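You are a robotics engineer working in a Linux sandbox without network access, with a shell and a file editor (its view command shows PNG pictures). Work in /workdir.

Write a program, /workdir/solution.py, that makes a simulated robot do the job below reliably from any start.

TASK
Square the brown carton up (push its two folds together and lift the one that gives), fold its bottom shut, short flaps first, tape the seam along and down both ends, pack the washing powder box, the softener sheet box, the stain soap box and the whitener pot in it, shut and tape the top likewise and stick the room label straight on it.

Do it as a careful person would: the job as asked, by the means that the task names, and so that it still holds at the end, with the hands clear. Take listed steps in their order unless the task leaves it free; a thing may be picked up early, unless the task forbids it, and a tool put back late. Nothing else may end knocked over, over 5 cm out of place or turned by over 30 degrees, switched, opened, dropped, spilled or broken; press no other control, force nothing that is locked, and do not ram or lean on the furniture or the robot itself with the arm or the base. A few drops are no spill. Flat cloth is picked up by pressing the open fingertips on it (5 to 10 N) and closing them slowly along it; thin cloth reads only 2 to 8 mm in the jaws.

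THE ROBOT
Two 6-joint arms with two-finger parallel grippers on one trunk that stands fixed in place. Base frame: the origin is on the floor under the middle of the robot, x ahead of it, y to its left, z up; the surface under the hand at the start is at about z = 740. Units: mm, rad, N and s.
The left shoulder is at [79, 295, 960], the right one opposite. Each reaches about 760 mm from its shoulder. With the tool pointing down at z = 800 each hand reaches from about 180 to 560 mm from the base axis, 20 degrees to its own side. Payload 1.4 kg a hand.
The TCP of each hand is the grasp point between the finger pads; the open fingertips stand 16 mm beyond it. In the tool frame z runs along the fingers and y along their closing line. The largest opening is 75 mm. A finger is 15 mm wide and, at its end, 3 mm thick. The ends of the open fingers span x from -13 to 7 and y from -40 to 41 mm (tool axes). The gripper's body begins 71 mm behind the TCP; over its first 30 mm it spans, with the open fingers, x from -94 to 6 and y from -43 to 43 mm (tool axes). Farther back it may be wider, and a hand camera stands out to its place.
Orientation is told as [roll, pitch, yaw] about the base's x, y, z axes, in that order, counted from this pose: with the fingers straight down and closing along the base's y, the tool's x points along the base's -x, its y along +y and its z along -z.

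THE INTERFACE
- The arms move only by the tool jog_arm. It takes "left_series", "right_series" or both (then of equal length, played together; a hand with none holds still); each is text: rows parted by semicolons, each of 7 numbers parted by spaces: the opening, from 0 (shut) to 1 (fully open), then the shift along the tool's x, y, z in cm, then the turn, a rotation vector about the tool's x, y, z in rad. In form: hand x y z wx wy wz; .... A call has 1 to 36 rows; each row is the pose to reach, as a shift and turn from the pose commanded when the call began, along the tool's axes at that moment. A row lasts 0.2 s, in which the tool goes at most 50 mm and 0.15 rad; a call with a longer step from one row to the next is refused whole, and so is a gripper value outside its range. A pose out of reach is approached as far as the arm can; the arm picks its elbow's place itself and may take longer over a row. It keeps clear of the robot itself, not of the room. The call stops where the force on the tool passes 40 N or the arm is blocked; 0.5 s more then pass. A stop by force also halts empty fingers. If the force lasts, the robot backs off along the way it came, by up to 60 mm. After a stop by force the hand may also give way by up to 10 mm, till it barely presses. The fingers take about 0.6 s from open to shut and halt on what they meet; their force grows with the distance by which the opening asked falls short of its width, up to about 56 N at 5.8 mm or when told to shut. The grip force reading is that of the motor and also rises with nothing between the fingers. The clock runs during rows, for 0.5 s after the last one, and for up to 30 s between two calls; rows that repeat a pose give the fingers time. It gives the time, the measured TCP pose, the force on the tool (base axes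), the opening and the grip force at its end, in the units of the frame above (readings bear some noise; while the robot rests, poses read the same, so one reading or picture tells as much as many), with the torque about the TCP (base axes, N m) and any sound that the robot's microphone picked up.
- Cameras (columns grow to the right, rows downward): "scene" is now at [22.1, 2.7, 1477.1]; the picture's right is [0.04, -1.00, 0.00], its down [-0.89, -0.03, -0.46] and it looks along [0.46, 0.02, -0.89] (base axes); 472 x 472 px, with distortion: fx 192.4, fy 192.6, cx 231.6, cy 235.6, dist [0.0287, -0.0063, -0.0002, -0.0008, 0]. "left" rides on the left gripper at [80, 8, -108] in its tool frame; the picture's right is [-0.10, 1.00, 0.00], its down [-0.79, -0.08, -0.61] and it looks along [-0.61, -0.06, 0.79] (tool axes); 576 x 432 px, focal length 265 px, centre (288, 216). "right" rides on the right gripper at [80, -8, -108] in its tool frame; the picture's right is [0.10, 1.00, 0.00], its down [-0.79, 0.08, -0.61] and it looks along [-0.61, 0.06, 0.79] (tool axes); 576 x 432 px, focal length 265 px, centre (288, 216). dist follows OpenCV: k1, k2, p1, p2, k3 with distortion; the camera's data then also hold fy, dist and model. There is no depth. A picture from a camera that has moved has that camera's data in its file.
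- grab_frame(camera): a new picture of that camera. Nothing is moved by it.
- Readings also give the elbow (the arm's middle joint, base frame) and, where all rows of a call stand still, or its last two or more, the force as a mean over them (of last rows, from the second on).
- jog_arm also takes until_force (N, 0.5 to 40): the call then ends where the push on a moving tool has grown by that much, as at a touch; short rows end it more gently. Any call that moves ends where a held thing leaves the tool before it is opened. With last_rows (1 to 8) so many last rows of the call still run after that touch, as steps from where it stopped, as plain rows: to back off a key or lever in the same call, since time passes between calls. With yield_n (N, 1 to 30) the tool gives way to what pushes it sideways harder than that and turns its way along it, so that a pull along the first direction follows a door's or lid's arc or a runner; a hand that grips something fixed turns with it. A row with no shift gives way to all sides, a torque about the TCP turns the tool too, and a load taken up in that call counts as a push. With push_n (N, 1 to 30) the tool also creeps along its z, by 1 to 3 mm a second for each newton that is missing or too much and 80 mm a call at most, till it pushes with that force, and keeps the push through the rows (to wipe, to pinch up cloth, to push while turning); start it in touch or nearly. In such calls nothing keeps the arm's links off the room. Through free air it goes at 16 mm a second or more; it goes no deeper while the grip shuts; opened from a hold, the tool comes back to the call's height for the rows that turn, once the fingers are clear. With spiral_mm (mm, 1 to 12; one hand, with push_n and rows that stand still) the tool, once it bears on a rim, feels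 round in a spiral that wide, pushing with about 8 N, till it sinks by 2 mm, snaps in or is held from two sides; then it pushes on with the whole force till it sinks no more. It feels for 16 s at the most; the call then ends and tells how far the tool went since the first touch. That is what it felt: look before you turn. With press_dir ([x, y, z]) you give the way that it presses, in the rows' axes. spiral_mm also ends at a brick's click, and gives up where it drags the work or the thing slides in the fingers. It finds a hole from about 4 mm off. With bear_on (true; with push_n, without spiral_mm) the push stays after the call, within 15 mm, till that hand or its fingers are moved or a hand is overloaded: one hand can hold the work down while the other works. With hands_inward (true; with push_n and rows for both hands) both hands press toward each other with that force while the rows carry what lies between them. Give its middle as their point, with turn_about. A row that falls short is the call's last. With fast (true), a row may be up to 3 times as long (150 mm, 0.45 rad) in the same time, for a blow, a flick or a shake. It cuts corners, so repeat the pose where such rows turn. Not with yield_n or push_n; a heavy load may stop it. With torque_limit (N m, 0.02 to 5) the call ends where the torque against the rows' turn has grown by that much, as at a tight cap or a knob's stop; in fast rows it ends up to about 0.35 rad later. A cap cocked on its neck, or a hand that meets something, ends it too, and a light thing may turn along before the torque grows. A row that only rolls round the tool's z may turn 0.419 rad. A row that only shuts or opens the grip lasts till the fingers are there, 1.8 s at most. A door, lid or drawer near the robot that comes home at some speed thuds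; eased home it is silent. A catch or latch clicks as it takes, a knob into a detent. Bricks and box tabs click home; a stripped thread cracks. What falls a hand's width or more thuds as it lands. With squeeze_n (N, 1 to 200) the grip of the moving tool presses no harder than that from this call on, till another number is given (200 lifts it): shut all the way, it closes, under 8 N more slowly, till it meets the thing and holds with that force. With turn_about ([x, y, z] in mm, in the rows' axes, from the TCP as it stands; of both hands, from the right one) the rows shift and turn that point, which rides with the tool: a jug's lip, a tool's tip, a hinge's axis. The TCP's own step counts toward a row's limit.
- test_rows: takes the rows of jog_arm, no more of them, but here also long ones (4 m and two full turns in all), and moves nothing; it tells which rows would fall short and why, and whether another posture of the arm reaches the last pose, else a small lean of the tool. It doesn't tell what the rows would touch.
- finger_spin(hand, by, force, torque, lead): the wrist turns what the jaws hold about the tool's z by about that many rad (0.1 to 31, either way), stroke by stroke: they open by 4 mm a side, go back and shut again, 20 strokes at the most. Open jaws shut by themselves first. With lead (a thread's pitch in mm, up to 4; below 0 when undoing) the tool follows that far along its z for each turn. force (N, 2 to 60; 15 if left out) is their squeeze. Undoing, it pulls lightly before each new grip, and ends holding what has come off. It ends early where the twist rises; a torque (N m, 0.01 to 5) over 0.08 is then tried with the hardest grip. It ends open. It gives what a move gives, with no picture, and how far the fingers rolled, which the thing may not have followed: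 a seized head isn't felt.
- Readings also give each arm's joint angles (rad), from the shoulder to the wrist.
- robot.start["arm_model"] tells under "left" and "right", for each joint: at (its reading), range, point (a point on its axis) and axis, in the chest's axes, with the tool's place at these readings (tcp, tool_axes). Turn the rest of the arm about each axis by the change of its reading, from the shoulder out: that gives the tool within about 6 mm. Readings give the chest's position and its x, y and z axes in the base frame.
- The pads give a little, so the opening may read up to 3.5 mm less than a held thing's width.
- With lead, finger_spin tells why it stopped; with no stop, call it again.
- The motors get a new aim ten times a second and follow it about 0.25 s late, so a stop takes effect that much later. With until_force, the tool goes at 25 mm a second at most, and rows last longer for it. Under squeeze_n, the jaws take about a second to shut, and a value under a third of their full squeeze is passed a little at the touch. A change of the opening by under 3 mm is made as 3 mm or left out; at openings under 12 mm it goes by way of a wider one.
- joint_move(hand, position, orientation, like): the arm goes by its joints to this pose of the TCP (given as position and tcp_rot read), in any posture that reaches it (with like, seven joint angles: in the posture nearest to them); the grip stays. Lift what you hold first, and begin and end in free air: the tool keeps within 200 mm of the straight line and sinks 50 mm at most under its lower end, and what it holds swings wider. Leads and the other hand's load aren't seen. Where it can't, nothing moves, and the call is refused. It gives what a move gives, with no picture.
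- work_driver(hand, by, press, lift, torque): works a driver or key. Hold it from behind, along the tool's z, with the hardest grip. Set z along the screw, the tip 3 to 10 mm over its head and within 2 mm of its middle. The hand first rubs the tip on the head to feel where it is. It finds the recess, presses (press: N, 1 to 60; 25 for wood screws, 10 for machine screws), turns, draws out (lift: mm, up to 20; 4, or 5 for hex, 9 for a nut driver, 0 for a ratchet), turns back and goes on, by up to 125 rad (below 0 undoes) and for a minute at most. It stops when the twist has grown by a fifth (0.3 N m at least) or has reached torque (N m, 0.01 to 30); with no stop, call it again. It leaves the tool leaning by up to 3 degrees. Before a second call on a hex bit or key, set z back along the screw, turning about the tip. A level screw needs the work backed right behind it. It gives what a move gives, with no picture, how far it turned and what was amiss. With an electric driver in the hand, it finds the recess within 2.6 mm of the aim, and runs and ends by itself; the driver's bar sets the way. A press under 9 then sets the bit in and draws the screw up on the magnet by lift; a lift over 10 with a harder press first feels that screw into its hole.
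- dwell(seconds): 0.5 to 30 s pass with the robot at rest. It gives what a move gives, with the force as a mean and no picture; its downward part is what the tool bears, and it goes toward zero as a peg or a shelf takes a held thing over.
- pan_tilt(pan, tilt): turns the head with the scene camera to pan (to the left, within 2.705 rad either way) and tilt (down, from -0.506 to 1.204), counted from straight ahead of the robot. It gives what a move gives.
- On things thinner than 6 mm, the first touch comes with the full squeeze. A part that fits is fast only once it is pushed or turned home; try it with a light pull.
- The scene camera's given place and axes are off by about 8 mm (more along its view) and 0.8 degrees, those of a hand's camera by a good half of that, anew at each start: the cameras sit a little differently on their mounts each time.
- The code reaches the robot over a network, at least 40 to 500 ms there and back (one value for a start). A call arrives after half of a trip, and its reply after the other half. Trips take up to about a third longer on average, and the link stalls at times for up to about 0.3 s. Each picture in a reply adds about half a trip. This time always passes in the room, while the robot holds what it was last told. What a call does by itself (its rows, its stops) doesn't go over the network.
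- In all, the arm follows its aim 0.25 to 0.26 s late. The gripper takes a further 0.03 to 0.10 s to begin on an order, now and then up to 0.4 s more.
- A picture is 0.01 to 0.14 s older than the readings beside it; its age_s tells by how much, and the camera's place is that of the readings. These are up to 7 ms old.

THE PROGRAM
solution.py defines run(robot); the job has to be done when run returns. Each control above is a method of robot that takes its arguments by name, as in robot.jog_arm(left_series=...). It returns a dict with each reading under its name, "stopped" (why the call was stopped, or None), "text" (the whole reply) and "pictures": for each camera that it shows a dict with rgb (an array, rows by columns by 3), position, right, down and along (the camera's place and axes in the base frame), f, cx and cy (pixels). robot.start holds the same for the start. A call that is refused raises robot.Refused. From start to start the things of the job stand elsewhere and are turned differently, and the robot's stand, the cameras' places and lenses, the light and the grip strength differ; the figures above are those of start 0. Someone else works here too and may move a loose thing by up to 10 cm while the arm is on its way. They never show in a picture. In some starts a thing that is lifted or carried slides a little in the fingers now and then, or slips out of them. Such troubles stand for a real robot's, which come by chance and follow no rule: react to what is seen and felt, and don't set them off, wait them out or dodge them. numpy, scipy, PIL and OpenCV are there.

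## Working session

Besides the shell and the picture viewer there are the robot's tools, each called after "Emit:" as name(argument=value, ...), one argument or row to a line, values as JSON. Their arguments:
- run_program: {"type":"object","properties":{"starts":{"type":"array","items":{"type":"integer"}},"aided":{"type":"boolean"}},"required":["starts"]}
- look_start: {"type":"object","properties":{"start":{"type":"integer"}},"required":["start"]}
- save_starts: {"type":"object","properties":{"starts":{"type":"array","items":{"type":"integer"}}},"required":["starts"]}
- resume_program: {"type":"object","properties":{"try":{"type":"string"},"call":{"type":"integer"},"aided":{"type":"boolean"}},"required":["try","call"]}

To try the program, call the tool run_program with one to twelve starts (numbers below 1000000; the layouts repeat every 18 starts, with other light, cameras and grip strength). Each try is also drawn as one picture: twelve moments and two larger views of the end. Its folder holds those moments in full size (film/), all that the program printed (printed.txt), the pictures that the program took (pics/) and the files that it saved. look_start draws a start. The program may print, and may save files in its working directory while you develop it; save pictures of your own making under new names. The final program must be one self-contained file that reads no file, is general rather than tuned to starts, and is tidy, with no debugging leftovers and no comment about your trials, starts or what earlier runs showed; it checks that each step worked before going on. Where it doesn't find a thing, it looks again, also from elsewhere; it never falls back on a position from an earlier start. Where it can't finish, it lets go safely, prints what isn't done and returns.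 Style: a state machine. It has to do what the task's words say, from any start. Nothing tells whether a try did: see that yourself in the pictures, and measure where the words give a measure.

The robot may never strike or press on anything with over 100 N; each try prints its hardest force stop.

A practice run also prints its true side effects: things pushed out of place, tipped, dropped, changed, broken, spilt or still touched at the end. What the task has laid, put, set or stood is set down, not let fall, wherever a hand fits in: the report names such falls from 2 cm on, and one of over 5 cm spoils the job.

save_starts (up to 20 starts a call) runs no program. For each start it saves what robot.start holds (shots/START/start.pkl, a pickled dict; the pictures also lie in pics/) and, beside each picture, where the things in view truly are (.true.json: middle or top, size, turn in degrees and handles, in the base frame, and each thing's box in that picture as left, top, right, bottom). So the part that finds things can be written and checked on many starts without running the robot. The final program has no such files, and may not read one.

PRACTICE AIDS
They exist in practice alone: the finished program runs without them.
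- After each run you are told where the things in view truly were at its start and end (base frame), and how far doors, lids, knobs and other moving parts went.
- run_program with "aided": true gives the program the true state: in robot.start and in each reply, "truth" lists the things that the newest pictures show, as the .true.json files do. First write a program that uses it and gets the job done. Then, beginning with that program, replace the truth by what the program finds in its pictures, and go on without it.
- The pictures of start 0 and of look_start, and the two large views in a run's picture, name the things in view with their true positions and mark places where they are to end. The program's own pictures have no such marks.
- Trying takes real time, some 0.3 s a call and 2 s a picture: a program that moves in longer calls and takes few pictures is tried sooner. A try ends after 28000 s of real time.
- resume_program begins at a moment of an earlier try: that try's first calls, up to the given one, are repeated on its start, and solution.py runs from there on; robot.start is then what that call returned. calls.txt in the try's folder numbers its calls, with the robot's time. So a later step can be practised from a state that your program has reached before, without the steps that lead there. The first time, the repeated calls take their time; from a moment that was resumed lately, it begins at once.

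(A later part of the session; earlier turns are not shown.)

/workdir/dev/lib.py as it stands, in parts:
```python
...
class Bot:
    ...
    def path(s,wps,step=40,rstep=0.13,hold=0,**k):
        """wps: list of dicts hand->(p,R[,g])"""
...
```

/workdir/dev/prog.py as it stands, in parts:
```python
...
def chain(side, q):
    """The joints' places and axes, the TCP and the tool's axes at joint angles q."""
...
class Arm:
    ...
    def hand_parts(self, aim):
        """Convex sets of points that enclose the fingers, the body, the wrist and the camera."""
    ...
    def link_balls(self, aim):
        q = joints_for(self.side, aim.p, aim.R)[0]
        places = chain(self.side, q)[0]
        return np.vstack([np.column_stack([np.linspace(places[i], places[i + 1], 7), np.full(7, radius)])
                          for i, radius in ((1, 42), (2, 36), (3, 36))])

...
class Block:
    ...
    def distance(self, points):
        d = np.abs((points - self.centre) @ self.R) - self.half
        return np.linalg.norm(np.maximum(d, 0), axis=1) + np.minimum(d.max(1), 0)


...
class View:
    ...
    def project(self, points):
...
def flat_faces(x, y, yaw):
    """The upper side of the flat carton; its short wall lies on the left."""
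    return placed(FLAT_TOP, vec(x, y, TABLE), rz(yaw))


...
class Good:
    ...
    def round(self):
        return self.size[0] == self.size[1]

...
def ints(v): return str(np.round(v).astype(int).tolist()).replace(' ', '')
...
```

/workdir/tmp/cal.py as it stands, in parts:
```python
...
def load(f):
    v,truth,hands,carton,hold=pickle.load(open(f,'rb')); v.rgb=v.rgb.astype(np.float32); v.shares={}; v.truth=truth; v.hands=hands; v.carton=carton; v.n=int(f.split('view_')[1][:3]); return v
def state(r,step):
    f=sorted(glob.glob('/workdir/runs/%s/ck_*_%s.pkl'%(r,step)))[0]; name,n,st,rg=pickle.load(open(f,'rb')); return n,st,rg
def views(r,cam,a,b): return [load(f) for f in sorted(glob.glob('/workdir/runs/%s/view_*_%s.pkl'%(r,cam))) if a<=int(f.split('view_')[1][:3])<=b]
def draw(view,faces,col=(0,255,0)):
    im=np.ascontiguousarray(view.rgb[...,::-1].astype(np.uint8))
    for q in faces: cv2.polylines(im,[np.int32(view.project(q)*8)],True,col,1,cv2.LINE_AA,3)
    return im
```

```bash
cd /workdir && cat > tmp/g43.py <<'EOF'
import sys; sys.path.insert(0,'/workdir/tmp'); from cal import *
r=sys.argv[1]; ims=[]
for n in map(int,sys.argv[2:]):
    for v in views(r,'left',n,n):
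        print(n,[(t['name'][:5],t['centre'],t['yaw'],t.get('tilt')) for t in v.truth if t['name'] in [g.name for g in GOODS]])
        ims.append(np.ascontiguousarray(v.rgb[...,::-1].astype(np.uint8)))
while len(ims)%2: ims.append(ims[0]*0)
cv2.imwrite('/workdir/tmp/o.png',np.vstack([np.hstack(ims[i:i+2]) for i in range(0,len(ims),2)]))
EOF
python tmp/g43.py 133_start43 361 379 399 402; grep -n "fit calibrate" runs/133_start43/log.txt | cut -c1-330
```

```text
361 [('washi', [343.0, 320.0, 760.0], -124.0, 0), ('softe', [413.0, 273.0, 757.0], -124.0, 0), ('stain', [513.0, 257.0, 757.0], -124.0, 0), ('white', [470.0, 174.0, 764.0], -122.0, 0)]
379 [('washi', [413.0, 15.0, 763.0], 164.0, 0), ('softe', [413.0, 273.0, 757.0], -124.0, 0), ('stain', [513.0, 257.0, 757.0], -124.0, 0), ('white', [470.0, 174.0, 764.0], -122.0, 0)]
399 [('washi', [401.0, -7.0, 773.0], 159.0, 90), ('softe', [389.0, -53.0, 760.0], 162.0, 0), ('stain', [513.0, 257.0, 757.0], -124.0, 0), ('white', [470.0, 174.0, 764.0], -122.0, 0)]
402 [('washi', [401.0, -7.0, 773.0], 159.0, 90), ('softe', [389.0, -53.0, 760.0], 162.0, 0), ('stain', [513.0, 257.0, 757.0], -124.0, 0), ('white', [470.0, 174.0, 764.0], -122.0, 0)]
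34:   fit calibrate:1146 [ -29.8   14.3   -8.1   74.3    1.9  -57.7   -0.4   -0.7    3.2    7.1    7.6    9.2   30.3    2.5   -8.4   -0.3   -2.3   51.6   -1.1    4.3   -7.2   -6.7   -3.2    1.5   -3.6   -0.1   -2.8    1.1  -10.7   -9.4  422.4
91:   fit calibrate:1146 [ -30.5    8.9    4.6   57.5    4.3  -76.    -0.6   -1.     1.5    7.9    9.7    6.8   19.3    9.2   -3.4  -14.8   -5.7   59.7   -0.5    2.9   -6.1  -15.9   -3.6    1.    -3.9   -2.    -4.4    2.8   -8.2   -4.8  426.1
```

View /workdir/tmp/o.png

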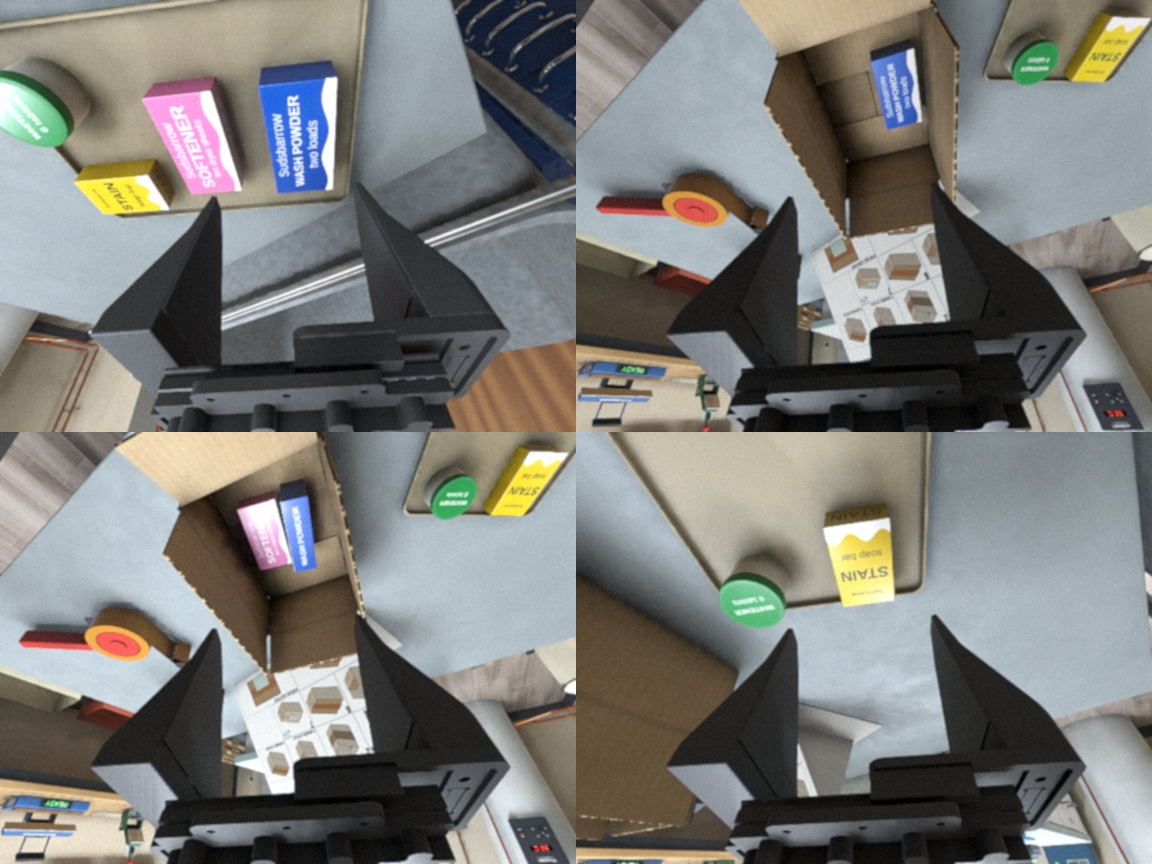

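```bash
cd /workdir && cat > tmp/ar.py <<'EOF'
import sys,re
r,a,b=sys.argv[1],int(sys.argv[2]),int(sys.argv[3]); n=0
for l in open('/workdir/runs/%s/log.txt'%r):
    m=re.match(r'(?:== |  # )?(\d+) ',l)
    if m: n=int(m.group(1))
    if a<=n<=b and "['taken']" not in l and not l.startswith('   fit see_good'):
        l=re.sub(r' ?\b[a-z][Bt]f=-?\d+','',l) if len(sys.argv)<5 else l
        l=re.sub(r' [FBLR]\(-?\d+,-?\d+,-?\d+\)','',l)
        print(l.rstrip()[:200])
EOF
python tmp/ar.py 133_start43 407 424 | grep -v "fit see_c"; for s in 41 45 48 49; do echo "--- $s"; n=$(tr ' ' '\n' < runs/133_start$s/marks.txt | grep back_off | head -1 | cut -d@ -f2); python tmp/ar.py 133_start$s $((n-6)) $n; done
```

```text
407 draw_back:2317 l[501,272,749] e[-1,1,-2] r1 w75 F8 r[226,-480,979] e[0,-2,-2] r0 w75 F8 y-11 t90 lw=89
408 draw_back:2326 r[202,-488,1020] e[6,-10,-1] r2 w75 F6 y-11 t90 lw=89
409 draw_back:2326 l[500,271,876] e[-1,0,-5] r1 w75 F5 y-11 t90 lw=89
== 410 check_good clock 773
411 look_into:1987 l[314,5,1022] e[-2,0,-1] r0 w75 F11 mid(406,-33,790) y-11 t90 lw=89
   seen [407.8 -22.  792. ] yaw -9.7 corner 90.0 [-67,0,0,0] wash[401,-7,773]y159t90 soft[389,-53,760]y162t0 stai[457,256,757]y-125t0 whit[470,174,764]y-122t0
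== 413 pick_good clock 778
   good stai [449.9 262.8 -31.5] ([457.0, 256.0, 757.0], -125.0)
   good whit [463.5 182.6  -0. ] ([470.0, 174.0, 764.0], -122.0)
417 pick_good:2058 l[432,273,844] e[0,-1,0] r1 w75 F3 mid(406,-33,790) y-11 t90 lw=89
   good stai [443.2 270.7 -33.8] ([457.0, 256.0, 757.0], -125.0)
419 pick_good:2065 l[443,270,789] e[-4,2,0] r1 w69 F2 mid(406,-33,790) y-11 t90 lw=89
420 pick_good:2066 l[447,269,780] e[0,1,1] r0 w69 F3 mid(406,-33,790) y-11 t90 lw=89
421 pick_good:2066 l[444,268,753] e[-4,1,0] r1 w69 F3 mid(406,-33,790) y-11 t90 lw=89
422 pick_good:2066 l[447,268,754] e[-3,1,0] r0 w69 F8 mid(406,-33,790) y-11 t90 lw=89
423 pick_good:2067 l[447,267,754] e[-2,0,0] r1 w46 F8 mid(406,-33,790) y-11 t90 lw=89
424 pick_good:2075 l[448,268,819] e[-1,1,-5] r1 w46 F5 mid(406,-33,790) y-11 t90 lw=89
== 424 stow_good clock 802
--- 41
   good soft [607.  305.3 -87.2] ([611.0, 298.0, 757.0], -87.0)
356 pick_good:2065 l[604,296,792] e[-4,-1,3] r1 w72 F3 y-16 t90 lw=88
357 pick_good:2066 l[608,296,784] e[1,-1,5] r1 w72 F3 y-16 t90 lw=88
358 pick_good:2066 l[608,296,773] e[0,-1,22] r1 w72 F13 y-16 t90 lw=88
359 pick_good:2066 l[608,296,771] e[0,-1,31] r1 w72 F15 y-16 t90 lw=88
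360 pick_good:2066 l[608,296,771] e[1,-1,41] r1 w72 F18 y-16 t90 lw=88
361 pick_good:2067 l[615,296,766] e[8,-1,36] r3 w0 F13 y-16 t90 lw=88
== 361 back_off clock 669
--- 45
364 pick_good:2066 l[218,289,785] e[-2,1,0] r0 w75 F3 mid(411,-16,790) y-18 t90 lw=87
365 pick_good:2066 l[216,288,761] e[-6,0,1] r1 w75 F3 mid(411,-16,790) y-18 t90 lw=87
366 pick_good:2066 l[224,287,760] e[0,-1,0] r0 w75 F5 mid(411,-16,790) y-18 t90 lw=87
367 pick_good:2066 l[222,288,759] e[0,0,-1] r0 w75 F5 mid(411,-16,790) y-18 t90 lw=87
368 pick_good:2067 l[222,289,760] e[0,0,0] r1 w55 F4 mid(411,-16,790) y-18 t90 lw=87
  # 369 ['stopped in row 5 (left hand): the held thing left the tool; the commanded pose is now the measured one']
370 pick_good:2075 l[219,289,830] e[-3,0,0] r1 w20 F5 y-18 t90 lw=87
== 370 back_off clock 794
--- 48
   good stai [367.8 285.  -13.7] ([377.0, 280.0, 757.0], 77.0)
393 pick_good:2065 l[367,283,788] e[-6,0,-1] r1 w69 F4 y-15 t90 lw=89
394 pick_good:2066 l[371,284,779] e[-2,0,0] r0 w69 F4 y-15 t90 lw=89
395 pick_good:2066 l[370,284,753] e[-5,0,-1] r1 w69 F3 y-15 t90 lw=89
396 pick_good:2066 l[378,284,755] e[2,0,1] r1 w69 F6 y-15 t90 lw=89
397 pick_good:2066 l[369,284,751] e[-4,1,-3] r1 w69 F7 y-15 t90 lw=89
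398 pick_good:2067 l[370,284,751] e[-3,0,-3] r1 w0 F5 y-15 t90 lw=89
== 398 back_off clock 816
--- 49
403 pick_good:2066 l[476,364,789] e[-1,1,2] r0 w75 F3 y-14 t90 lw=88
404 pick_good:2066 l[474,363,762] e[-4,0,1] r1 w75 F2 y-14 t90 lw=88
405 pick_good:2066 l[480,364,764] e[1,1,3] r1 w75 F8 y-14 t90 lw=88
406 pick_good:2066 l[478,363,762] e[0,1,2] r0 w75 F5 y-14 t90 lw=88
407 pick_good:2067 l[477,363,760] e[-1,1,1] r0 w50 F3 y-14 t90 lw=88
  # 408 ['stopped in row 5 (left hand): the held thing left the tool; the commanded pose is now the measured one']
409 pick_good:2075 l[480,363,830] e[2,1,0] r0 w1 F3 y-14 t90 lw=88
== 409 back_off clock 822
```

```bash
cd /workdir && python tmp/ar.py 133_start41 362 440 | grep -v "fit see_c" | grep -E "good |==|seen|pick_good:2058" | cut -c1-170; echo; python tmp/ar.py 133_start48 402 410 | grep "good "
```

```text
== 365 check_good clock 680
   seen [408.1 -10.  792. ] yaw -16.6 corner 90.0 [-65,0,0,0] wash[411,28,763]y-17t0 soft[577,320,757]y-88t0 stai[699,346,757]y-87t0 whit[705,261,764]y-87t0
== 368 pick_good clock 684
   good soft [571.8 313.2 -86.9] ([577.0, 320.0, 757.0], -88.0)
   good stai [692.3 339.4   4.5] ([699.0, 346.0, 757.0], -87.0)
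   good whit [696.9 256.5  -0. ] ([705.0, 261.0, 764.0], -87.0)
372 pick_good:2058 l[570,328,847] e[-1,-3,3] r0 w74 F14 mid(410,-9,790) y-16 t90 lw=88
   good soft [572.9 321.5 -88.1] ([577.0, 320.0, 757.0], -88.0)
== 379 stow_good clock 710
== 388 check_good clock 726
   seen [407.8  -9.9 792. ] yaw -16.5 corner 90.0 [-64,0,0,0] wash[411,28,763]y-17t0 soft[392,-38,760]y-16t0 stai[699,346,757]y-87t0 whit[705,261,764]y-87t0
== 391 pick_good clock 729
392 pick_good:2058 l[664,339,834] e[-1,2,3] r0 w74 F15 mid(410,-9,790) y-16 t90 lw=88
   good stai [697.3 345.2   2.9] ([699.0, 346.0, 757.0], -87.0)
== 399 stow_good clock 744
== 409 check_good clock 761
   seen [407.6  -9.9 792. ] yaw -16.5 corner 90.0 [-64,0,0,0] wash[411,28,763]y-17t0 soft[392,-38,760]y-16t0 stai[379,-34,786]y-111t0 whit[705,261,764]y-87t0
== 412 pick_good clock 763
413 pick_good:2058 l[664,271,835] e[-1,3,2] r0 w75 F3 mid(410,-9,790) y-16 t90 lw=88
   good whit None ([705.0, 261.0, 764.0], -87.0)
== 414 back_off clock 769
== 418 check_good clock 778
   seen [407.9  -9.5 792. ] yaw -16.4 corner 90.0 [-64,0,0,0] wash[411,28,763]y-17t0 soft[392,-38,760]y-16t0 stai[379,-34,786]y-111t0 whit[705,261,764]y-87t0
== 421 pick_good clock 782
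   good whit [696.8 256.4  -0. ] ([705.0, 261.0, 764.0], -87.0)
425 pick_good:2058 l[663,267,834] e[-3,-1,1] r1 w75 F12 mid(410,-9,790) y-16 t90 lw=88
   good whit None ([705.0, 261.0, 764.0], -87.0)
== 426 back_off clock 797
== 430 check_good clock 806
   seen [407.9 -10.  792. ] yaw -16.6 corner 90.0 [-65,0,0,0] wash[411,28,763]y-17t0 soft[392,-38,760]y-16t0 stai[379,-34,786]y-111t0 whit[705,261,764]y-87t0
== 433 pick_good clock 810
   good whit [696.6 256.6  -0. ] ([705.0, 261.0, 764.0], -87.0)
437 pick_good:2058 l[663,266,833] e[-2,-2,0] r1 w75 F11 mid(410,-9,790) y-16 t90 lw=88
   good whit [697.6 262.1  -0. ] ([705.0, 261.0, 764.0], -87.0)

== 402 check_good clock 826
== 405 pick_good clock 830
   good stai [457.3 301.3 -12.7] ([458.0, 300.0, 757.0], 78.0)
   good whit [395.9 365.   -0. ] ([396.0, 364.0, 764.0], 77.0)
   good stai [448.8 306.1 -12.4] ([458.0, 300.0, 757.0], 78.0)
```

```bash
cd /workdir && cat src/h_label.py; python tmp/ar.py 133_start47 632 660 | cut -c1-190
```

```text
    # ------------------------------------------------------------ the label

    @staticmethod
    def see_label(view):
        """The label on its feeder in a picture from above: x, y and yaw, or None."""
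        places = grid(range(350, 820, 7), range(-640, -100, 7), [LABEL_LEVEL])
        likeness = {yaw: label_likeness(view, places, yaw) for yaw in range(-42, 43, 7)}
        yaw = max(likeness, key=lambda turn: likeness[turn].max())
        guess = np.r_[places[likeness[yaw].argmax(), :2], yaw]
        fit = fit_outlines(lambda x: label_scene([view], lying_label(*x)), guess, (6, 6, 5),
                           (8, 5, 3, 3, 3)[2 * view.from_above:])
        return fit.x if likeness[yaw].max() > 0.12 and fit.good(0.5, 6) else None

    @staticmethod
    def label_grip(label, x, z, gap=PINCH, dip=25):
        """The right fingertips at a place in the label's frame, one over the other and pointing along it."""
        return put(label.at(vec(x, 0, z)), label.R @ pointing(0, dip, -90), gap)

    def take_label(self):
        """Pinch the end of the label that overhangs the feeder, and lift the label off."""
        rig = self.rig
        self.park('right')
        self.look_at_carton()
        place = self.search('label', self.see_label, self.right, ((520, -380), (600, -300)))
        rig.travel(self.blocks(), right=self.label_grip(lying_label(*place), -75, 75, 50))
        view = rig.snap('right')
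        fit = fit_outlines(lambda x: label_scene([view], lying_label(*x)), np.r_[place, 0], (12, 12, 3, 8),
                           (25, 16, 10, 6, 4, 3))
        if not fit.good(0.5, 15):
            raise Trouble('the label is not where it was')
        label = lying_label(*fit.x)
        rig.move(pace=20, hold=0, right=self.label_grip(label, -80, 10, 50))
        rig.follow(1, right=[self.label_grip(label, x, 0, 50) for x in (-70, -55, -41)])
        rig.grip(self.right)
        rig.move(pace=12, right=[self.label_grip(label, -38, 30), self.label_grip(label, -50, 85)])
        if rig.snap('right').light(label.p + grid((20, 35), (-30, -20), [0]) @ label.R.T) > 0.9:
            raise Trouble('the label is still on the feeder')
        hanging = grid([0], (-38, 38), [0]), grid([80], (-38, 38), [-70])
        self.right.carry(np.vstack(hanging) @ pointing(0, 25, -90) + TIP)
        rig.travel(self.blocks(), right=self.right.aim.shifted(vec(460 - self.right.aim.p[0], 0, 40)))
        return self.stick_label

    def label_spot(self):
        """Where the label belongs: along the seam, on the left half of the top."""
        return Aim(self.carton.at(0, 30, LID - 4), self.carton.R)

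    def stick_label(self):
        """Lay the label on the carton from its free end on, and hold it there while the right hand lets go."""
        rig, spot = self.rig, self.label_spot()

        def holding(z, force=0):
            return put(spot.at(vec(22, 0, z)), spot.R @ pointing(-85, 50), CLOSED, -force * UP)

        rig.travel(self.blocks(), right=self.label_grip(spot, -15, 105, dip=30))
        self.right.carry()
        rig.follow(1, right=[self.label_grip(spot, -15, 85, dip=30)])
        rig.follow(right=[self.label_grip(spot, x, z, dip=30) for x, z in
                          ((-15, 72), (-18, 60), (-26, 46), (-34, 32), (-40, 18), (-43, 6))], rows=3)
        rig.travel(self.blocks(), left=holding(50))
        rig.follow(left=[holding(15), holding(0, 8)], pressing=True)
        rig.move(rows=4, right=self.label_grip(spot, -43, 10, 14, 30))
        rig.move(pace=10, right=self.label_grip(spot, -80, 16, 14, 30))
        rig.move(left=holding(50), hold=0)
        self.stand_back('left')
        rig.move(right=self.label_grip(spot, -85, 90, 14, 30), hold=0)
        self.park('right')
        return self.press_label

    def see_stuck_label(self):
        """The label on the carton as seen from above, and by how much it is askew."""
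        view, spot = self.rig.snap('scene'), self.label_spot()

        def lying(x):
            return spot.carry(Aim(vec(x[0], x[1], 0), rz(x[2])))

        def scene(x):
            return label_scene([view], lying(x))

        guess = best_overlap(scene, grid(range(-50, 51, 10), range(-50, 31, 10), range(-40, 41, 8)))
        fit = fit_outlines(scene, guess, (8, 8, 6), (3, 3, 3))
        if not fit.good(0.4, 6):
            raise Trouble('the label is not on the carton')
        return lying(fit.x), fit.x[2]

    def press_label(self):
        """Press the label down from its middle to both ends."""
        rig = self.rig
        label, _ = self.see_stuck_label()
        carton = self.carton

        def dab(x, z, force=0):
            return put(label.at(vec(x, 0, z)), carton.R @ tool(0, -18), 44, -force * UP)

        rig.travel(self.blocks(), left=dab(0, 60))
        for x in (0, 22, 44, -22, -44):
            rig.follow(left=[dab(x, 22)])
            rig.follow(left=[dab(x, 0, 6)], rows=3, pressing=True)
            rig.move(left=dab(x, 22), hold=0)
        rig.move(left=dab(x, 70), hold=0)
        self.park()
        self.look_at_carton()
        if abs(self.see_stuck_label()[1]) < 10:
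            self.finish('sticking the label on straight')
        return None
632 take_labe:2206 r[567,-409,896] e[1,3,-6] r0 w0 F8 y-16 t90 room l[616,-399,870] y-90 t39 [836,904]
634 take_labe:2211 r[475,-410,939] e[1,2,-2] r0 w0 F6 y-16 t90 room l[523,-402,913] y-90 t39 [879,947]
== 634 stick_label clock 1149
636 stick_lab:2225 r[390,15,946] e[-2,0,1] r1 w0 F3 mid(407,-14,790) y-16 t90 room l[428,12,914] y-105 t43 [877,951]
637 stick_lab:2227 r[390,14,927] e[-2,-1,2] r0 w0 F4 mid(407,-14,790) y-16 t90 room l[427,11,894] y-105 t44 [856,931]
638 stick_lab:2227 r[393,19,928] e[-1,3,4] r1 w0 F10 mid(407,-14,790) y-16 t90 room l[430,16,896] y-105 t43 [859,933]
639 stick_lab:2228 r[393,14,912] e[-1,0,3] r1 w0 F4 mid(407,-14,790) y-16 t90 room l[431,10,880] y-105 t43 [843,916]
640 stick_lab:2228 r[391,14,900] e[1,-2,3] r1 w0 F4 mid(407,-14,790) y-16 t90 room l[434,8,872] y-106 t36 [839,904]
641 stick_lab:2228 r[382,18,885] e[1,-1,2] r1 w0 F3 mid(407,-14,790) y-16 t90 room l[429,11,864] y-105 t26 [839,889]
642 stick_lab:2228 r[374,21,872] e[0,0,2] r1 w0 F3 mid(407,-14,790) y-16 t90 room l[423,13,858] y-105 t18 [839,876]
643 stick_lab:2228 r[371,22,860] e[3,-1,4] r1 w0 F4 mid(407,-14,790) y-16 t90 room l[421,13,852] y-106 t4 [839,864]
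644 stick_lab:2228 r[369,22,854] e[6,-1,11] r2 w0 F5 mid(406,-14,790) y-16 t90 room l[420,13,849] y-106 t0 [839,858]
645 stick_lab:2230 l[426,6,891] e[-1,1,1] r0 w3 F10 mid(406,-14,790) y-16 t90 room l[420,13,849] y-106 t0 [839,858]
646 stick_lab:2231 l[422,7,855] e[-6,2,0] r1 w3 F3 mid(406,-14,790) y-16 t90 room l[420,13,849] y-106 t0 [839,858]
  # 647 ['stopped in row 2 (left hand): the force on the tool passed its limit at 40 N (the readings are from after the stop); the commanded pose is n']
647 stick_lab:2231 l[424,8,845] e[0,0,0] r0 w3 F2 mid(406,-14,790) y-16 t90 room l[420,13,849] y-106 t0 [839,858]
== 647 back_off clock 1177
648 draw_back:2317 l[423,8,844] e[-1,0,0] r0 w3 F4 r[380,23,879] e[10,2,25] r3 w75 F4 mid(405,-14,790) y-16 t90 lw=88
  # 649 ['right hand out of reach, approached as far as the arm can: row 4 (row 4: the arm would meet the other arm; short by 10.0 mm and 0.0 rad)']
649 draw_back:2326 r[375,21,921] e[5,-1,-64] r3 w74 F8 mid(405,-14,790) y-16 t90 lw=88
650 draw_back:2326 l[426,10,972] e[2,2,-2] r1 w3 F9 mid(405,-14,790) y-16 t90 lw=88
651 stand_bac:1229 joint_move
652 stand_bac:1229 joint_move
    plan stand_bac:1229 ['left', 'right'] spare -12
    plan stand_bac:1229 ['right'] spare -5
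== 654 press_label clock 1195
   fit see_stuck:2251 [2.8 0.9 0. ] 13 / 14 mid(405,-14,790) y-16 t90 room l[417,14,840] y-106 t0 [839,840]
656 press_lab:2265 l[407,13,899] e[-3,2,-1] r1 w44 F11 mid(405,-14,790) y-16 t90 room l[417,14,840] y-106 t0 [839,840]
657 press_lab:2267 l[403,16,862] e[-7,5,0] r1 w44 F2 mid(405,-14,790) y-16 t90 room l[417,14,840] y-106 t0 [839,840]
658 press_lab:2268 l[403,14,841] e[-11,6,1] r2 w44 F10 mid(405,-14,790) y-16 t90 room l[417,13,840] y-106 t0 [839,840]
659 press_lab:2269 l[407,13,853] e[-3,2,-9] r1 w44 F6 mid(405,-14,790) y-16 t90 room l[417,13,840] y-106 t0 [839,840]
660 press_lab:2267 l[429,4,863] e[-2,-1,1] r0 w44 F13 mid(405,-14,790) y-16 t90 room l[417,13,840] y-106 t0 [839,840]
```

```bash
cd /workdir && python tmp/ar.py 133_start41 413 414; grep -A1 "^  # 414\|^  # 426\|^  # 438" runs/133_start41/log.txt | cut -c1-120; python tmp/g43.py 133_start41 414 438 >/dev/null; echo; cat runs/133_start39/marks.txt | cut -c1-700; echo; python tmp/ar.py 133_start39 0 75 | cut -c1-210 | head -50
```

```text
413 pick_good:2058 l[664,271,835] e[-1,3,2] r0 w75 F3 mid(410,-9,790) y-16 t90 lw=88
   good whit None ([705.0, 261.0, 764.0], -87.0)
== 414 back_off clock 769
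  # 414 ['taken']
   fit see_good:2008 [683.9 264.5   0.2] 9 / 26 mid(410,-9,790) y-16 t90 bBf=90 lw=88 rtf=-2
--
  # 426 ['taken']
   fit see_good:2008 [691.  263.8   0. ] 3 / 24 mid(410,-9,790) y-16 t90 bBf=90 lw=88 rtf=-2
--
  # 438 ['taken']
   fit see_good:2008 [697.6 262.1  -0. ] 17 / 24 mid(410,-9,790) y-16 t90 bBf=90 lw=88 rtf=-2

get_ready@0 survey@5 calibrate@8 back_off@25 survey@30 calibrate@33 back_off@53 survey@58 calibrate@61 back_off@78 survey@83 calibrate@86 back_off@103 survey@108 calibrate@111 back_off@128 survey@133 calibrate@136 survey@162 place_flat@165 calibrate@173 survey@204 slide_gun_aside@207 survey@218 place_flat@221 open_carton@229 back_off@232 survey@236 place_flat@239 open_carton@247 back_off@250 survey@254 place_flat@257 open_carton@257 back_off@260 survey@264 place_flat@267 open_carton@267 back_off@270 survey@274 place_flat@277 open_carton@277 take_tube@301 stand_up@306 square_up@308 fold_short_flaps@318 fold_long_flaps@366 take_gun@381 tape_far_end@393 tape_seam@415 tape_near_end@444 lay_gun_d

== 0 get_ready clock 0
1 get_ready:1055 pan_tilt
2 park:1039 joint_move
3 park:1039 joint_move
== 5 survey clock 10
   fit see_flat:1076 [373.  -89.3   3.7  -3.8] 35 / 43 mid(381,-105,746) y-86 t0
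   fit see_label:2181 [ 607.3 -339.3    0.7] 10 / 10 mid(381,-105,746) y-86 t0
== 8 calibrate clock 11
10 photograp:1108 l[270,-35,880] e[-2,1,-3] r1 w75 F6 mid(381,-105,746) y-86 t0
12 photograp:1108 l[248,43,926] e[0,2,-2] r1 w75 F5 mid(381,-105,746) y-86 t0
14 photograp:1108 l[340,34,871] e[-1,2,-2] r0 w75 F5 mid(381,-105,746) y-86 t0
16 photograp:1108 l[342,-22,907] e[2,0,1] r0 w75 F9 mid(381,-105,746) y-86 t0
18 photograp:1108 l[306,-105,912] e[0,-1,3] r1 w75 F8
22 photograp:1108 r[248,-220,932] e[0,0,3] r1 w75 F3
  # 24 ["right hand out of reach, approached as far as the arm can: row 11 (row 11: the arm would meet the robot's body; short by 6.0 mm and 0.157 ra"]
24 photograp:1108 r[218,-216,907] e[2,-63,-32] r105 w75 F5
== 25 back_off clock 61
26 draw_back:2317 l[229,480,981] e[1,1,-1] r0 w75 F7 r[221,-211,913] e[3,5,6] r2 w75 F5
27 draw_back:2326 r[220,-214,1044] e[2,2,7] r2 w75 F7
28 draw_back:2326 l[204,484,1022] e[6,6,0] r2 w75 F6
29 stand_bac:1229 joint_move
== 30 survey clock 73
   fit see_flat:1076 [372.8 -88.3   3.7  -3.7] 37 / 43
   fit see_label:2181 [ 607.2 -339.2    0.8] 10 / 10
== 33 calibrate clock 78
35 photograp:1108 l[271,-34,882] e[-1,2,-1] r1 w75 F6
37 photograp:1108 l[246,45,927] e[-2,3,-2] r1 w75 F5 mid(381,-105,746) y-86 t0
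39 photograp:1108 l[340,34,871] e[-1,1,-2] r0 w75 F4 mid(381,-105,746) y-86 t0
41 photograp:1108 l[340,-19,907] e[0,2,1] r0 w75 F8 mid(381,-105,746) y-86 t0
43 photograp:1108 l[305,-101,910] e[-1,2,1] r0 w75 F11
47 photograp:1108 r[247,-218,932] e[-1,1,3] r0 w75 F5
  # 49 ["right hand out of reach, approached as far as the arm can: row 10 (row 10: the arm would meet the robot's body; short by 2.0 mm and 0.052 ra"]
49 photograp:1108 r[217,-214,908] e[1,-62,-31] r106 w75 F6
51 photograp:1108 joint_move
  # 52 ["right hand out of reach, approached as far as the arm can: row 1 (row 1: the arm would meet the robot's body; short by 8.0 mm and 0.105 rad)"]
52 photograp:1108 r[217,-214,907] e[-46,-155,-68] r99 w75 F1
== 53 back_off clock 131
54 draw_back:2317 l[228,479,982] e[-1,-1,-1] r1 w75 F6 r[217,-216,906] e[1,-2,-1] r1 w75 F5
55 draw_back:2326 r[220,-215,1035] e[3,-1,-2] r1 w75 F6
56 draw_back:2326 l[205,486,1022] e[6,6,-1] r2 w75 F5
57 stand_bac:1229 joint_move
== 58 survey clock 142
   fit see_flat:1076 [372.9 -88.6   3.7  -4.5] 37 / 43
   fit see_label:2181 [ 607.2 -339.5    0.5] 9 / 10
== 61 calibrate clock 148
63 photograp:1108 l[271,-33,880] e[-1,3,-3] r1 w75 F6
65 photograp:1108 l[247,44,927] e[-1,2,-2] r1 w75 F5 mid(381,-105,746) y-86 t0
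67 photograp:1108 l[340,35,870] e[-2,2,-2] r1 w75 F4 mid(381,-105,746) y-86 t0
69 photograp:1108 l[340,-21,907] e[0,0,1] r0 w75 F10 mid(381,-105,746) y-86 t0
71 photograp:1108 l[306,-103,912] e[0,1,2] r0 w75 F11
```

```bash
cd /workdir && cat > tmp/c39.py <<'EOF'
import sys; sys.path.insert(0,'/workdir/tmp'); from cal import *
D=pickle.load(open('/workdir/runs/133_start39/data.pkl','rb'))
n,st,rg=state('133_start39','calibrate'); arm=rg['right']
for d in D:
    if d[2]=='right' and d[0] in (22,24,47,49,52,75,77,100,102,150,152,154,156,158):
        q=d[4]; a=Aim(*chain(-1,q)[2:],75)
        L=arm.link_balls(a)
        print(d[0],np.round(q,2).tolist(),ints(a.p),'z',np.round(a.R[:,2],2).tolist(),'x',np.round(a.R[:,0],2).tolist(),'parts',[int(PLATFORM.distance(P).min()) for P in arm.hand_parts(a)],'links',[int(x.min()) for x in (PLATFORM.distance(L[:,:3])-L[:,3]).reshape(3,7)], 'wrist',ints(chain(-1,q)[0][4]), 'elbow',ints(chain(-1,q)[0][2]))
EOF
python tmp/c39.py; python tmp/ar.py 133_start39 221 282 | cut -c1-170 | grep -v "draw_back\|see_label"
```

```text
22 [0.63, -1.06, 2.7, 0.79, 1.58, -1.39] [240,-226,944] z [0.53, 0.37, -0.76] x [0.46, -0.88, -0.11] parts [45, 128, 80, 126, 133] links [26, 161, 147] wrist [130,-249,1075] elbow [-110,-424,1090]
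24 [0.56, -1.0, 2.7, 0.77, 1.54, -0.46] [210,-222,919] z [0.51, 0.36, -0.78] x [-0.34, -0.74, -0.57] parts [22, 89, 68, 126, 49] links [26, 173, 145] wrist [139,-250,1074] elbow [-111,-409,1102]
47 [0.65, -1.05, 2.7, 0.78, 1.6, -1.37] [239,-223,944] z [0.53, 0.37, -0.76] x [0.46, -0.88, -0.11] parts [44, 127, 80, 127, 133] links [26, 163, 147] wrist [130,-246,1075] elbow [-106,-427,1092]
49 [0.59, -1.0, 2.7, 0.77, 1.55, -0.47] [209,-220,920] z [0.51, 0.37, -0.78] x [-0.32, -0.76, -0.57] parts [22, 89, 68, 126, 50] links [26, 173, 146] wrist [138,-247,1074] elbow [-108,-413,1102]
52 [0.6, -1.0, 2.7, 0.77, 1.56, -0.45] [208,-219,919] z [0.51, 0.37, -0.78] x [-0.33, -0.75, -0.57] parts [21, 88, 67, 126, 50] links [26, 173, 145] wrist [138,-247,1074] elbow [-108,-414,1102]
75 [0.65, -1.05, 2.7, 0.78, 1.6, -1.38] [239,-224,943] z [0.53, 0.37, -0.76] x [0.46, -0.88, -0.11] parts [44, 127, 80, 126, 133] links [26, 162, 146] wrist [130,-247,1075] elbow [-107,-426,1091]
77 [0.58, -1.0, 2.7, 0.77, 1.54, -0.46] [209,-221,919] z [0.51, 0.36, -0.78] x [-0.34, -0.75, -0.57] parts [21, 89, 67, 126, 49] links [26, 174, 145] wrist [139,-249,1074] elbow [-110,-410,1102]
100 [0.64, -1.05, 2.7, 0.78, 1.59, -1.38] [241,-225,944] z [0.54, 0.37, -0.76] x [0.46, -0.88, -0.1] parts [45, 128, 80, 125, 133] links [26, 163, 146] wrist [131,-247,1074] elbow [-108,-424,1092]
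102 [0.59, -1.0, 2.7, 0.77, 1.55, -0.47] [209,-221,919] z [0.51, 0.36, -0.78] x [-0.32, -0.76, -0.57] parts [21, 89, 67, 126, 50] links [26, 173, 145] wrist [138,-248,1074] elbow [-109,-413,1102]
150 [-0.22, -0.22, 2.28, 0.97, 0.88, -1.41] [295,-278,926] z [0.22, 0.6, -0.77] x [-0.25, -0.72, -0.64] parts [98, 178, 120, 171, 100] links [26, 246, 187] wrist [270,-346,1082] elbow [23,-292,1218]
152 [0.43, 0.06, 1.99, 0.85, 1.33, -0.76] [336,-161,920] z [0.11, 0.32, -0.94] x [-0.32, -0.88, -0.34] parts [138, 218, 162, 214, 163] links [26, 268, 232] wrist [332,-175,1091] elbow [93,-285,1223]
154 [0.9, -0.06, 1.85, 1.13, 1.84, 1.56] [254,-59,987] z [0.34, -0.01, -0.94] x [-0.73, 0.64, -0.26] parts [151, 104, 159, 218, 159] links [26, 295, 238] wrist [230,-86,1156] elbow [63,-296,1224]
156 [0.49, -0.97, 2.65, 0.75, 1.49, 1.3] [208,-158,954] z [0.53, 0.38, -0.76] x [-0.68, 0.73, -0.12] parts [107, 43, 87, 137, 111] links [26, 181, 157] wrist [149,-252,1086] elbow [-114,-393,1110]
158 [0.53, -1.0, 2.67, 0.76, 1.52, 0.6] [196,-183,933] z [0.54, 0.37, -0.76] x [-0.84, 0.16, -0.52] parts [59, 44, 75, 133, 59] links [26, 175, 154] wrist [143,-251,1082] elbow [-114,-402,1103]
   fit see_flat:1076 [411.  -73.5  -0.9   0.5] 35 / 41
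== 221 place_flat clock 547
222 place_fla:1213 l[405,24,841] e[-1,-2,1] r0 w2 F10 r[404,-173,842] e[-1,0,2] r0 w1 F3 mid(414,-74,746)
223 place_fla:1214 l[400,28,760] e[-6,2,-5] r1 w2 F3 r[402,-173,765] e[-2,0,0] r1 w1 F3 mid(414,-74,746)
224 place_fla:1215 l[399,30,748] e[-7,3,-3] r1 w2 F9 r[398,-175,750] e[-6,-1,-1] r1 w1 F9 mid(414,-74,746)
225 place_fla:1216 l[399,57,748] e[-5,7,-3] r2 w2 F10 r[404,-143,751] e[-2,7,0] r1 w1 F10 mid(417,-49,746)
226 place_fla:1217 l[404,46,754] e[0,-4,0] r0 w2 F3 r[403,-151,753] e[-2,-1,-1] r0 w1 F4 mid(417,-49,746)
227 place_fla:1218 l[406,44,841] e[2,-6,1] r1 w2 F3 r[411,-148,836] e[5,2,-4] r1 w1 F3 mid(417,-49,746)
   fit see_flat:1076 [414.5 -48.7   0.3  -0.7] 37 / 41 mid(417,-49,746)
== 229 open_carton clock 566
230 open_cart:1277 l[394,117,848] e[0,2,-2] r0 w40 F7 r[396,-264,845] e[0,-1,2] r0 w17 F3 mid(417,-49,746)
231 open_cart:1278 l[389,132,770] e[-5,2,-5] r1 w40 F3 r[391,-259,769] e[-5,1,1] r1 w17 F2 mid(417,-49,746)
232 open_cart:1279 l[391,133,759] e[-3,4,9] r1 w40 F13 r[391,-262,742] e[-5,-4,-2] r1 w17 F7 mid(417,-49,746)
== 232 back_off clock 572
== 236 survey clock 580
   fit see_flat:1076 [414.4 -48.3   0.2  -0.2] 36 / 41
== 239 place_flat clock 585
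240 place_fla:1213 l[406,50,842] e[-1,-2,2] r0 w1 F9 r[405,-148,842] e[-3,0,2] r0 w1 F2 mid(417,-49,746)
241 place_fla:1214 l[400,54,762] e[-7,2,-3] r1 w1 F2 r[403,-149,764] e[-5,0,-1] r1 w1 F2 mid(417,-49,746)
242 place_fla:1215 l[399,55,748] e[-8,4,-3] r1 w1 F10 r[400,-150,750] e[-8,-2,-1] r1 w1 F9 mid(417,-49,746)
243 place_fla:1216 l[372,62,748] e[-11,2,-3] r2 w1 F7 r[375,-142,751] e[-8,-2,0] r2 w1 F9 mid(395,-43,746)
244 place_fla:1217 l[382,59,752] e[-1,-1,-2] r1 w1 F3 r[378,-142,751] e[-5,-2,-3] r1 w1 F4 mid(395,-43,746)
245 place_fla:1218 l[389,58,839] e[6,-2,-1] r2 w1 F4 r[388,-139,839] e[5,1,-1] r1 w1 F2 mid(395,-43,746)
   fit see_flat:1076 [391.7 -41.8   1.    0.4] 38 / 42 mid(395,-43,746)
== 247 open_carton clock 603
248 open_cart:1277 l[367,124,848] e[-2,2,-2] r1 w40 F2 r[375,-257,843] e[0,-2,0] r0 w14 F4 mid(395,-43,746)
249 open_cart:1278 l[363,139,772] e[-5,2,-3] r1 w40 F2 r[372,-253,767] e[-4,-1,-1] r1 w14 F2 mid(395,-43,746)
250 open_cart:1279 l[365,139,759] e[-3,3,9] r1 w39 F14 r[372,-254,741] e[-4,-4,-1] r1 w14 F7 mid(395,-43,746)
== 250 back_off clock 608
== 254 survey clock 616
   fit see_flat:1076 [391.4 -42.2   0.8  -1.4] 37 / 43
== 257 place_flat clock 622
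== 257 open_carton clock 622
258 open_cart:1277 l[366,122,848] e[-3,1,-2] r1 w40 F4 r[374,-249,842] e[0,1,2] r0 w2 F3 mid(395,-43,746)
259 open_cart:1278 l[361,140,772] e[-8,3,-3] r1 w40 F2 r[371,-246,765] e[-3,0,0] r1 w2 F2 mid(395,-43,746)
260 open_cart:1279 l[364,140,759] e[-5,4,9] r1 w40 F15 r[370,-246,739] e[-4,-1,-1] r1 w2 F4 mid(395,-43,746)
== 260 back_off clock 631
== 264 survey clock 638
   fit see_flat:1076 [391.8 -42.5   1.    1.3] 33 / 43
== 267 place_flat clock 644
== 267 open_carton clock 644
268 open_cart:1277 l[367,122,850] e[-2,1,0] r0 w40 F4 r[376,-259,846] e[0,0,2] r1 w21 F3 mid(395,-43,746)
269 open_cart:1278 l[362,139,771] e[-6,3,-4] r1 w40 F3 r[372,-257,770] e[-4,-1,1] r1 w21 F2 mid(395,-43,746)
270 open_cart:1279 l[364,140,759] e[-4,4,9] r1 w39 F15 r[371,-259,742] e[-5,-6,-2] r1 w21 F7 mid(395,-43,746)
== 270 back_off clock 653
== 274 survey clock 661
   fit see_flat:1076 [391.8 -42.    1.    1.5] 39 / 43
== 277 place_flat clock 666
== 277 open_carton clock 666
278 open_cart:1277 l[367,122,849] e[-2,0,-1] r0 w40 F4 r[376,-257,844] e[0,0,1] r0 w17 F3 mid(395,-43,746)
279 open_cart:1278 l[364,138,770] e[-5,2,-5] r1 w40 F2 r[374,-252,768] e[-2,1,0] r1 w17 F3 mid(395,-43,746)
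280 open_cart:1279 l[368,137,754] e[-1,0,4] r1 w40 F9 r[371,-254,742] e[-5,-3,-2] r1 w17 F8 mid(395,-43,746)
281 open_cart:1286 l[370,119,750] e[1,0,0] r1 w41 F14 r[371,-244,742] e[-4,-7,-1] r1 w16 F14 mid(396,-48,746)
282 open_cart:1286 l[370,119,750] e[1,3,0] r1 w41 F14 r[371,-242,742] e[-5,-2,-1] r1 w16 F11 mid(396,-48,746)
```

```bash
cd /workdir && sed -n 283,335p src/d_job.py
```

```text
        def tips():
            return [arm.now().at(finger(arm.width)) for arm in (self.left, self.right)]

        def outs():
            return (tips()[0] - middle) @ side - FOLD, (middle - tips()[1]) @ side - FOLD - 3

        def squeeze(push, height):
            flex = 0.3 * (push - 7)
            rig.move(rows=2, left=lifter(left_out - flex, height, push * (UP * (height - 20) / 370 - side)),
                     right=pusher(right_out - flex, floor, push * (side - 0.1 * UP)))
            if sum(outs()) < left_out + right_out - 20 - 2 * flex:
                raise Trouble('a finger slipped over its fold')

        def raised(corner, push, shift=0.0, lift=0.0, lean=5.0):
            foot = at(-FOLD - 4 + shift + lift * cos(corner), lift)
            top = at(-FOLD + SHORT + shift + LONG * cos(corner), 2 + LONG * sin(corner), -20 * ramp(corner, 90, 45))
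            grip = top - (2 + 14 * ramp(corner, 45, 95)) * (side * cos(corner) + UP * sin(corner))
            along, k, early = unit(foot - top), ramp(corner, 18, 90), ramp(corner, 40, 18)
            wide, narrow = 40 + 26 * ramp(corner, 45, 80), CLOSED + (jaws - CLOSED) * early
            lean += (tilt - 5) * early
            return dict(left=put(grip + 2 * side * ramp(corner, 45, 95), Y @ ry(-25 * k) @ tool(-30), wide,
                                 push * along, finger(wide)),
                        right=put(foot + UP * narrow * sin(lean), Y @ ry(-6 - 4 * k) @ tool(lean), narrow,
                                  -push * (along @ side) * side + (2 if lift else -2) * UP, finger(narrow)))

        rig.travel(self.blocks(), left=lifter(20, 100), right=pusher(20, 100))
        rig.move(left=lifter(14, 25), right=pusher(16, 25))
        rig.move(rows=3, left=lifter(12, 0, -3 * UP), right=pusher(14, 0, -3 * UP))
        floor = tips()[1][2] - TABLE - jaws * sin(tilt)
        if max(floor, tips()[0][2] - TABLE) > 5:
            raise Trouble('a finger did not get down to the table')
        for _ in range(2):
            left_out, right_out = outs()
            slack = max(0, left_out + right_out + 6) / 2
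            rig.move(rows=4, left=lifter(left_out - slack, 0, -7 * side - 2.5 * UP),
                     right=pusher(right_out - slack, 0, 7 * side - 2.5 * UP))
        left_out, right_out = outs()
        if left_out + right_out < -30:
            raise Trouble('a finger slipped over its fold')
        for push, height in ((10, 14), (14, 26), (21, 30)):
            squeeze(push, height)
        while push < 30 and max(norm(arm.force) for arm in rig.arms.values()) < (27 if tilt > 5 else 33):
            push, height = push + 3, height + 1.5
            squeeze(push, height)
        squeeze(push - 4, 48)
        squeeze(16, 62)
        middle = middle + side * (left_out - right_out) / 2
        for corner, push in ((20, 12), (25, 8), (35, 6), (45, 4)):
            rig.move(rows=3, **raised(corner, push))
        if not 320 < norm(np.subtract(*tips())) < 359 + left_out + right_out:
            for height in (110, 70, 30, 6):
                rig.move(rows=3, left=lifter(height ** 2 / 1100, height, -4 * side))
```

```bash
cd /workdir && cat > tmp/b39.py <<'EOF'
import sys; sys.path.insert(0,'/workdir/tmp'); from cal import *
r=sys.argv[1]; ims=[]
for f in sorted(glob.glob('/workdir/runs/%s/ck_*_place_flat.pkl'%r))[:3]:
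    name,n,st,rg=pickle.load(open(f,'rb')); v=views(r,'scene',0,n)[-1]
    im=draw(v,flat_faces(*st['flat'])); im=cv2.resize(im,None,fx=2,fy=2,interpolation=cv2.INTER_CUBIC)
    for p in v.project(np.c_[st['busy'],np.full(len(st['busy']),TABLE)]): im[int(p[1]*2+.5),int(p[0]*2+.5)]=(0,0,255)
    ims.append(im[330:620,190:780]); print(n,st['flat'],[(t['name'],t['centre'],t['yaw'],t.get('size')) for t in v.truth if t['name'] in ('goods tray','red tape gun')])
cv2.imwrite('/workdir/tmp/o2.png',cv2.resize(np.vstack(ims),None,fx=1.5,fy=1.5,interpolation=cv2.INTER_CUBIC))
EOF
python tmp/b39.py 133_start39; grep -n "def slide_gun_aside" -B28 -A32 src/e_tape.py
```

```text
165 [ 381.8 -102.4    3.7] [('red tape gun', [395.0, -366.0, 769.0], -12.0, [307.0, 125.0, 58.0]), ('goods tray', [324.0, 220.0, 746.0], 102.0, [190.0, 270.0, 12.0])]
221 [411.  -73.5  -0.9] [('red tape gun', [396.0, -424.0, 769.0], 65.0, [307.0, 125.0, 58.0]), ('goods tray', [324.0, 220.0, 746.0], 102.0, [190.0, 270.0, 12.0])]
239 [414.4 -48.3   0.2] [('red tape gun', [396.0, -424.0, 769.0], 65.0, [307.0, 125.0, 58.0]), ('goods tray', [322.0, 237.0, 746.0], 101.0, [190.0, 270.0, 12.0])]
73-
74-    def off_feeder(self, place, overhang=0):
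75-        """How far the gun, lying at a place, is from the label's feeder."""
76-        if self.label is None:
77-            return 100
78-        gun = lying_gun(*place)
79-        return feeder_block(lying_label(*self.label), overhang).distance(gun.p + GUN_POINTS @ gun.R.T).min()
80-
81-    def lifting_room(self, place):
82-        return min(self.off_feeder(place, 30) - 10,
83-                   self.right.room(lying_gun(*place).carry(WORK_GRIP), self.rig.fixed))
84-
85-    def rest_for_gun(self, home):
86-        """A place to which the gun can be slid, turned so that the wrist can roll it round the carton."""
87-        wish = np.clip(home[:2], (330, -470), (390, -430))
88-
89-        def turned(x, y, more):
90-            return vec(x, y, heading(vec(x - 80, y + 245)) + 85 + more)
91-
92-        def cost(option):
93-            place = turned(*option)
94-            way = min(self.off_feeder(home + (place - home) * t) for t in (0.1, 0.2, 0.35, 0.5, 0.7))
95-            lacks = vec(min(25, self.off_feeder(home)) - way, 32 - self.lifting_room(place),
96-                        22 - self.right.room(lying_gun(*place).carry(DRAG_GRIP), self.rig.fixed))
97-            return norm(place[:2] - wish) + abs(option[2]) + 8 * np.maximum(lacks, 0).sum()
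98-
99-        return turned(*min(grid(range(270, 400, 20), range(-510, -360, 20), (-12, 0, 12)), key=cost))
100-
101:    def slide_gun_aside(self):
102-        """Make room for opening the carton."""
103-        place = self.find_gun()
104-        if self.gun_home is None:
105-            self.gun_rest = self.rest_for_gun(place)
106-        self.drag_gun(place, self.gun_rest)
107-        return self.survey
108-
109-    def take_gun(self):
110-        """Pick up the gun, after sliding it to where that can be done."""
111-        rig = self.rig
112-        place = self.find_gun()
113-        self.look_at_carton(4)
114-        if self.lifting_room(place) < 20:
115-            self.drag_gun(place, self.gun_rest)
116-            place = self.gun_rest
117-        self.grip_gun(place, WORK_GRIP)
118-        self.see_hold(lifted=False)
119-        rig.move(pace=20, right=self.right.aim.shifted(110 * UP))
120-        self.check_gun()
121-        return self.tape_far_end
122-
123-    def check_gun(self):
124-        if self.right.width < 15:
125-            self.right.carry()
126-            raise Trouble('the gun slipped out of the hand')
127-
128-    def lay_gun_down(self):
129-        rig = self.rig
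130-        self.check_gun()
131-        aim = replace(lying_gun(*self.gun_rest).carry(self.hold.inverse()), gap=PINCH)
132-        rig.travel(self.blocks(), right=aim.shifted(100 * UP))
133-        rig.move(pace=20, hold=0, right=aim.shifted(20 * UP))
```

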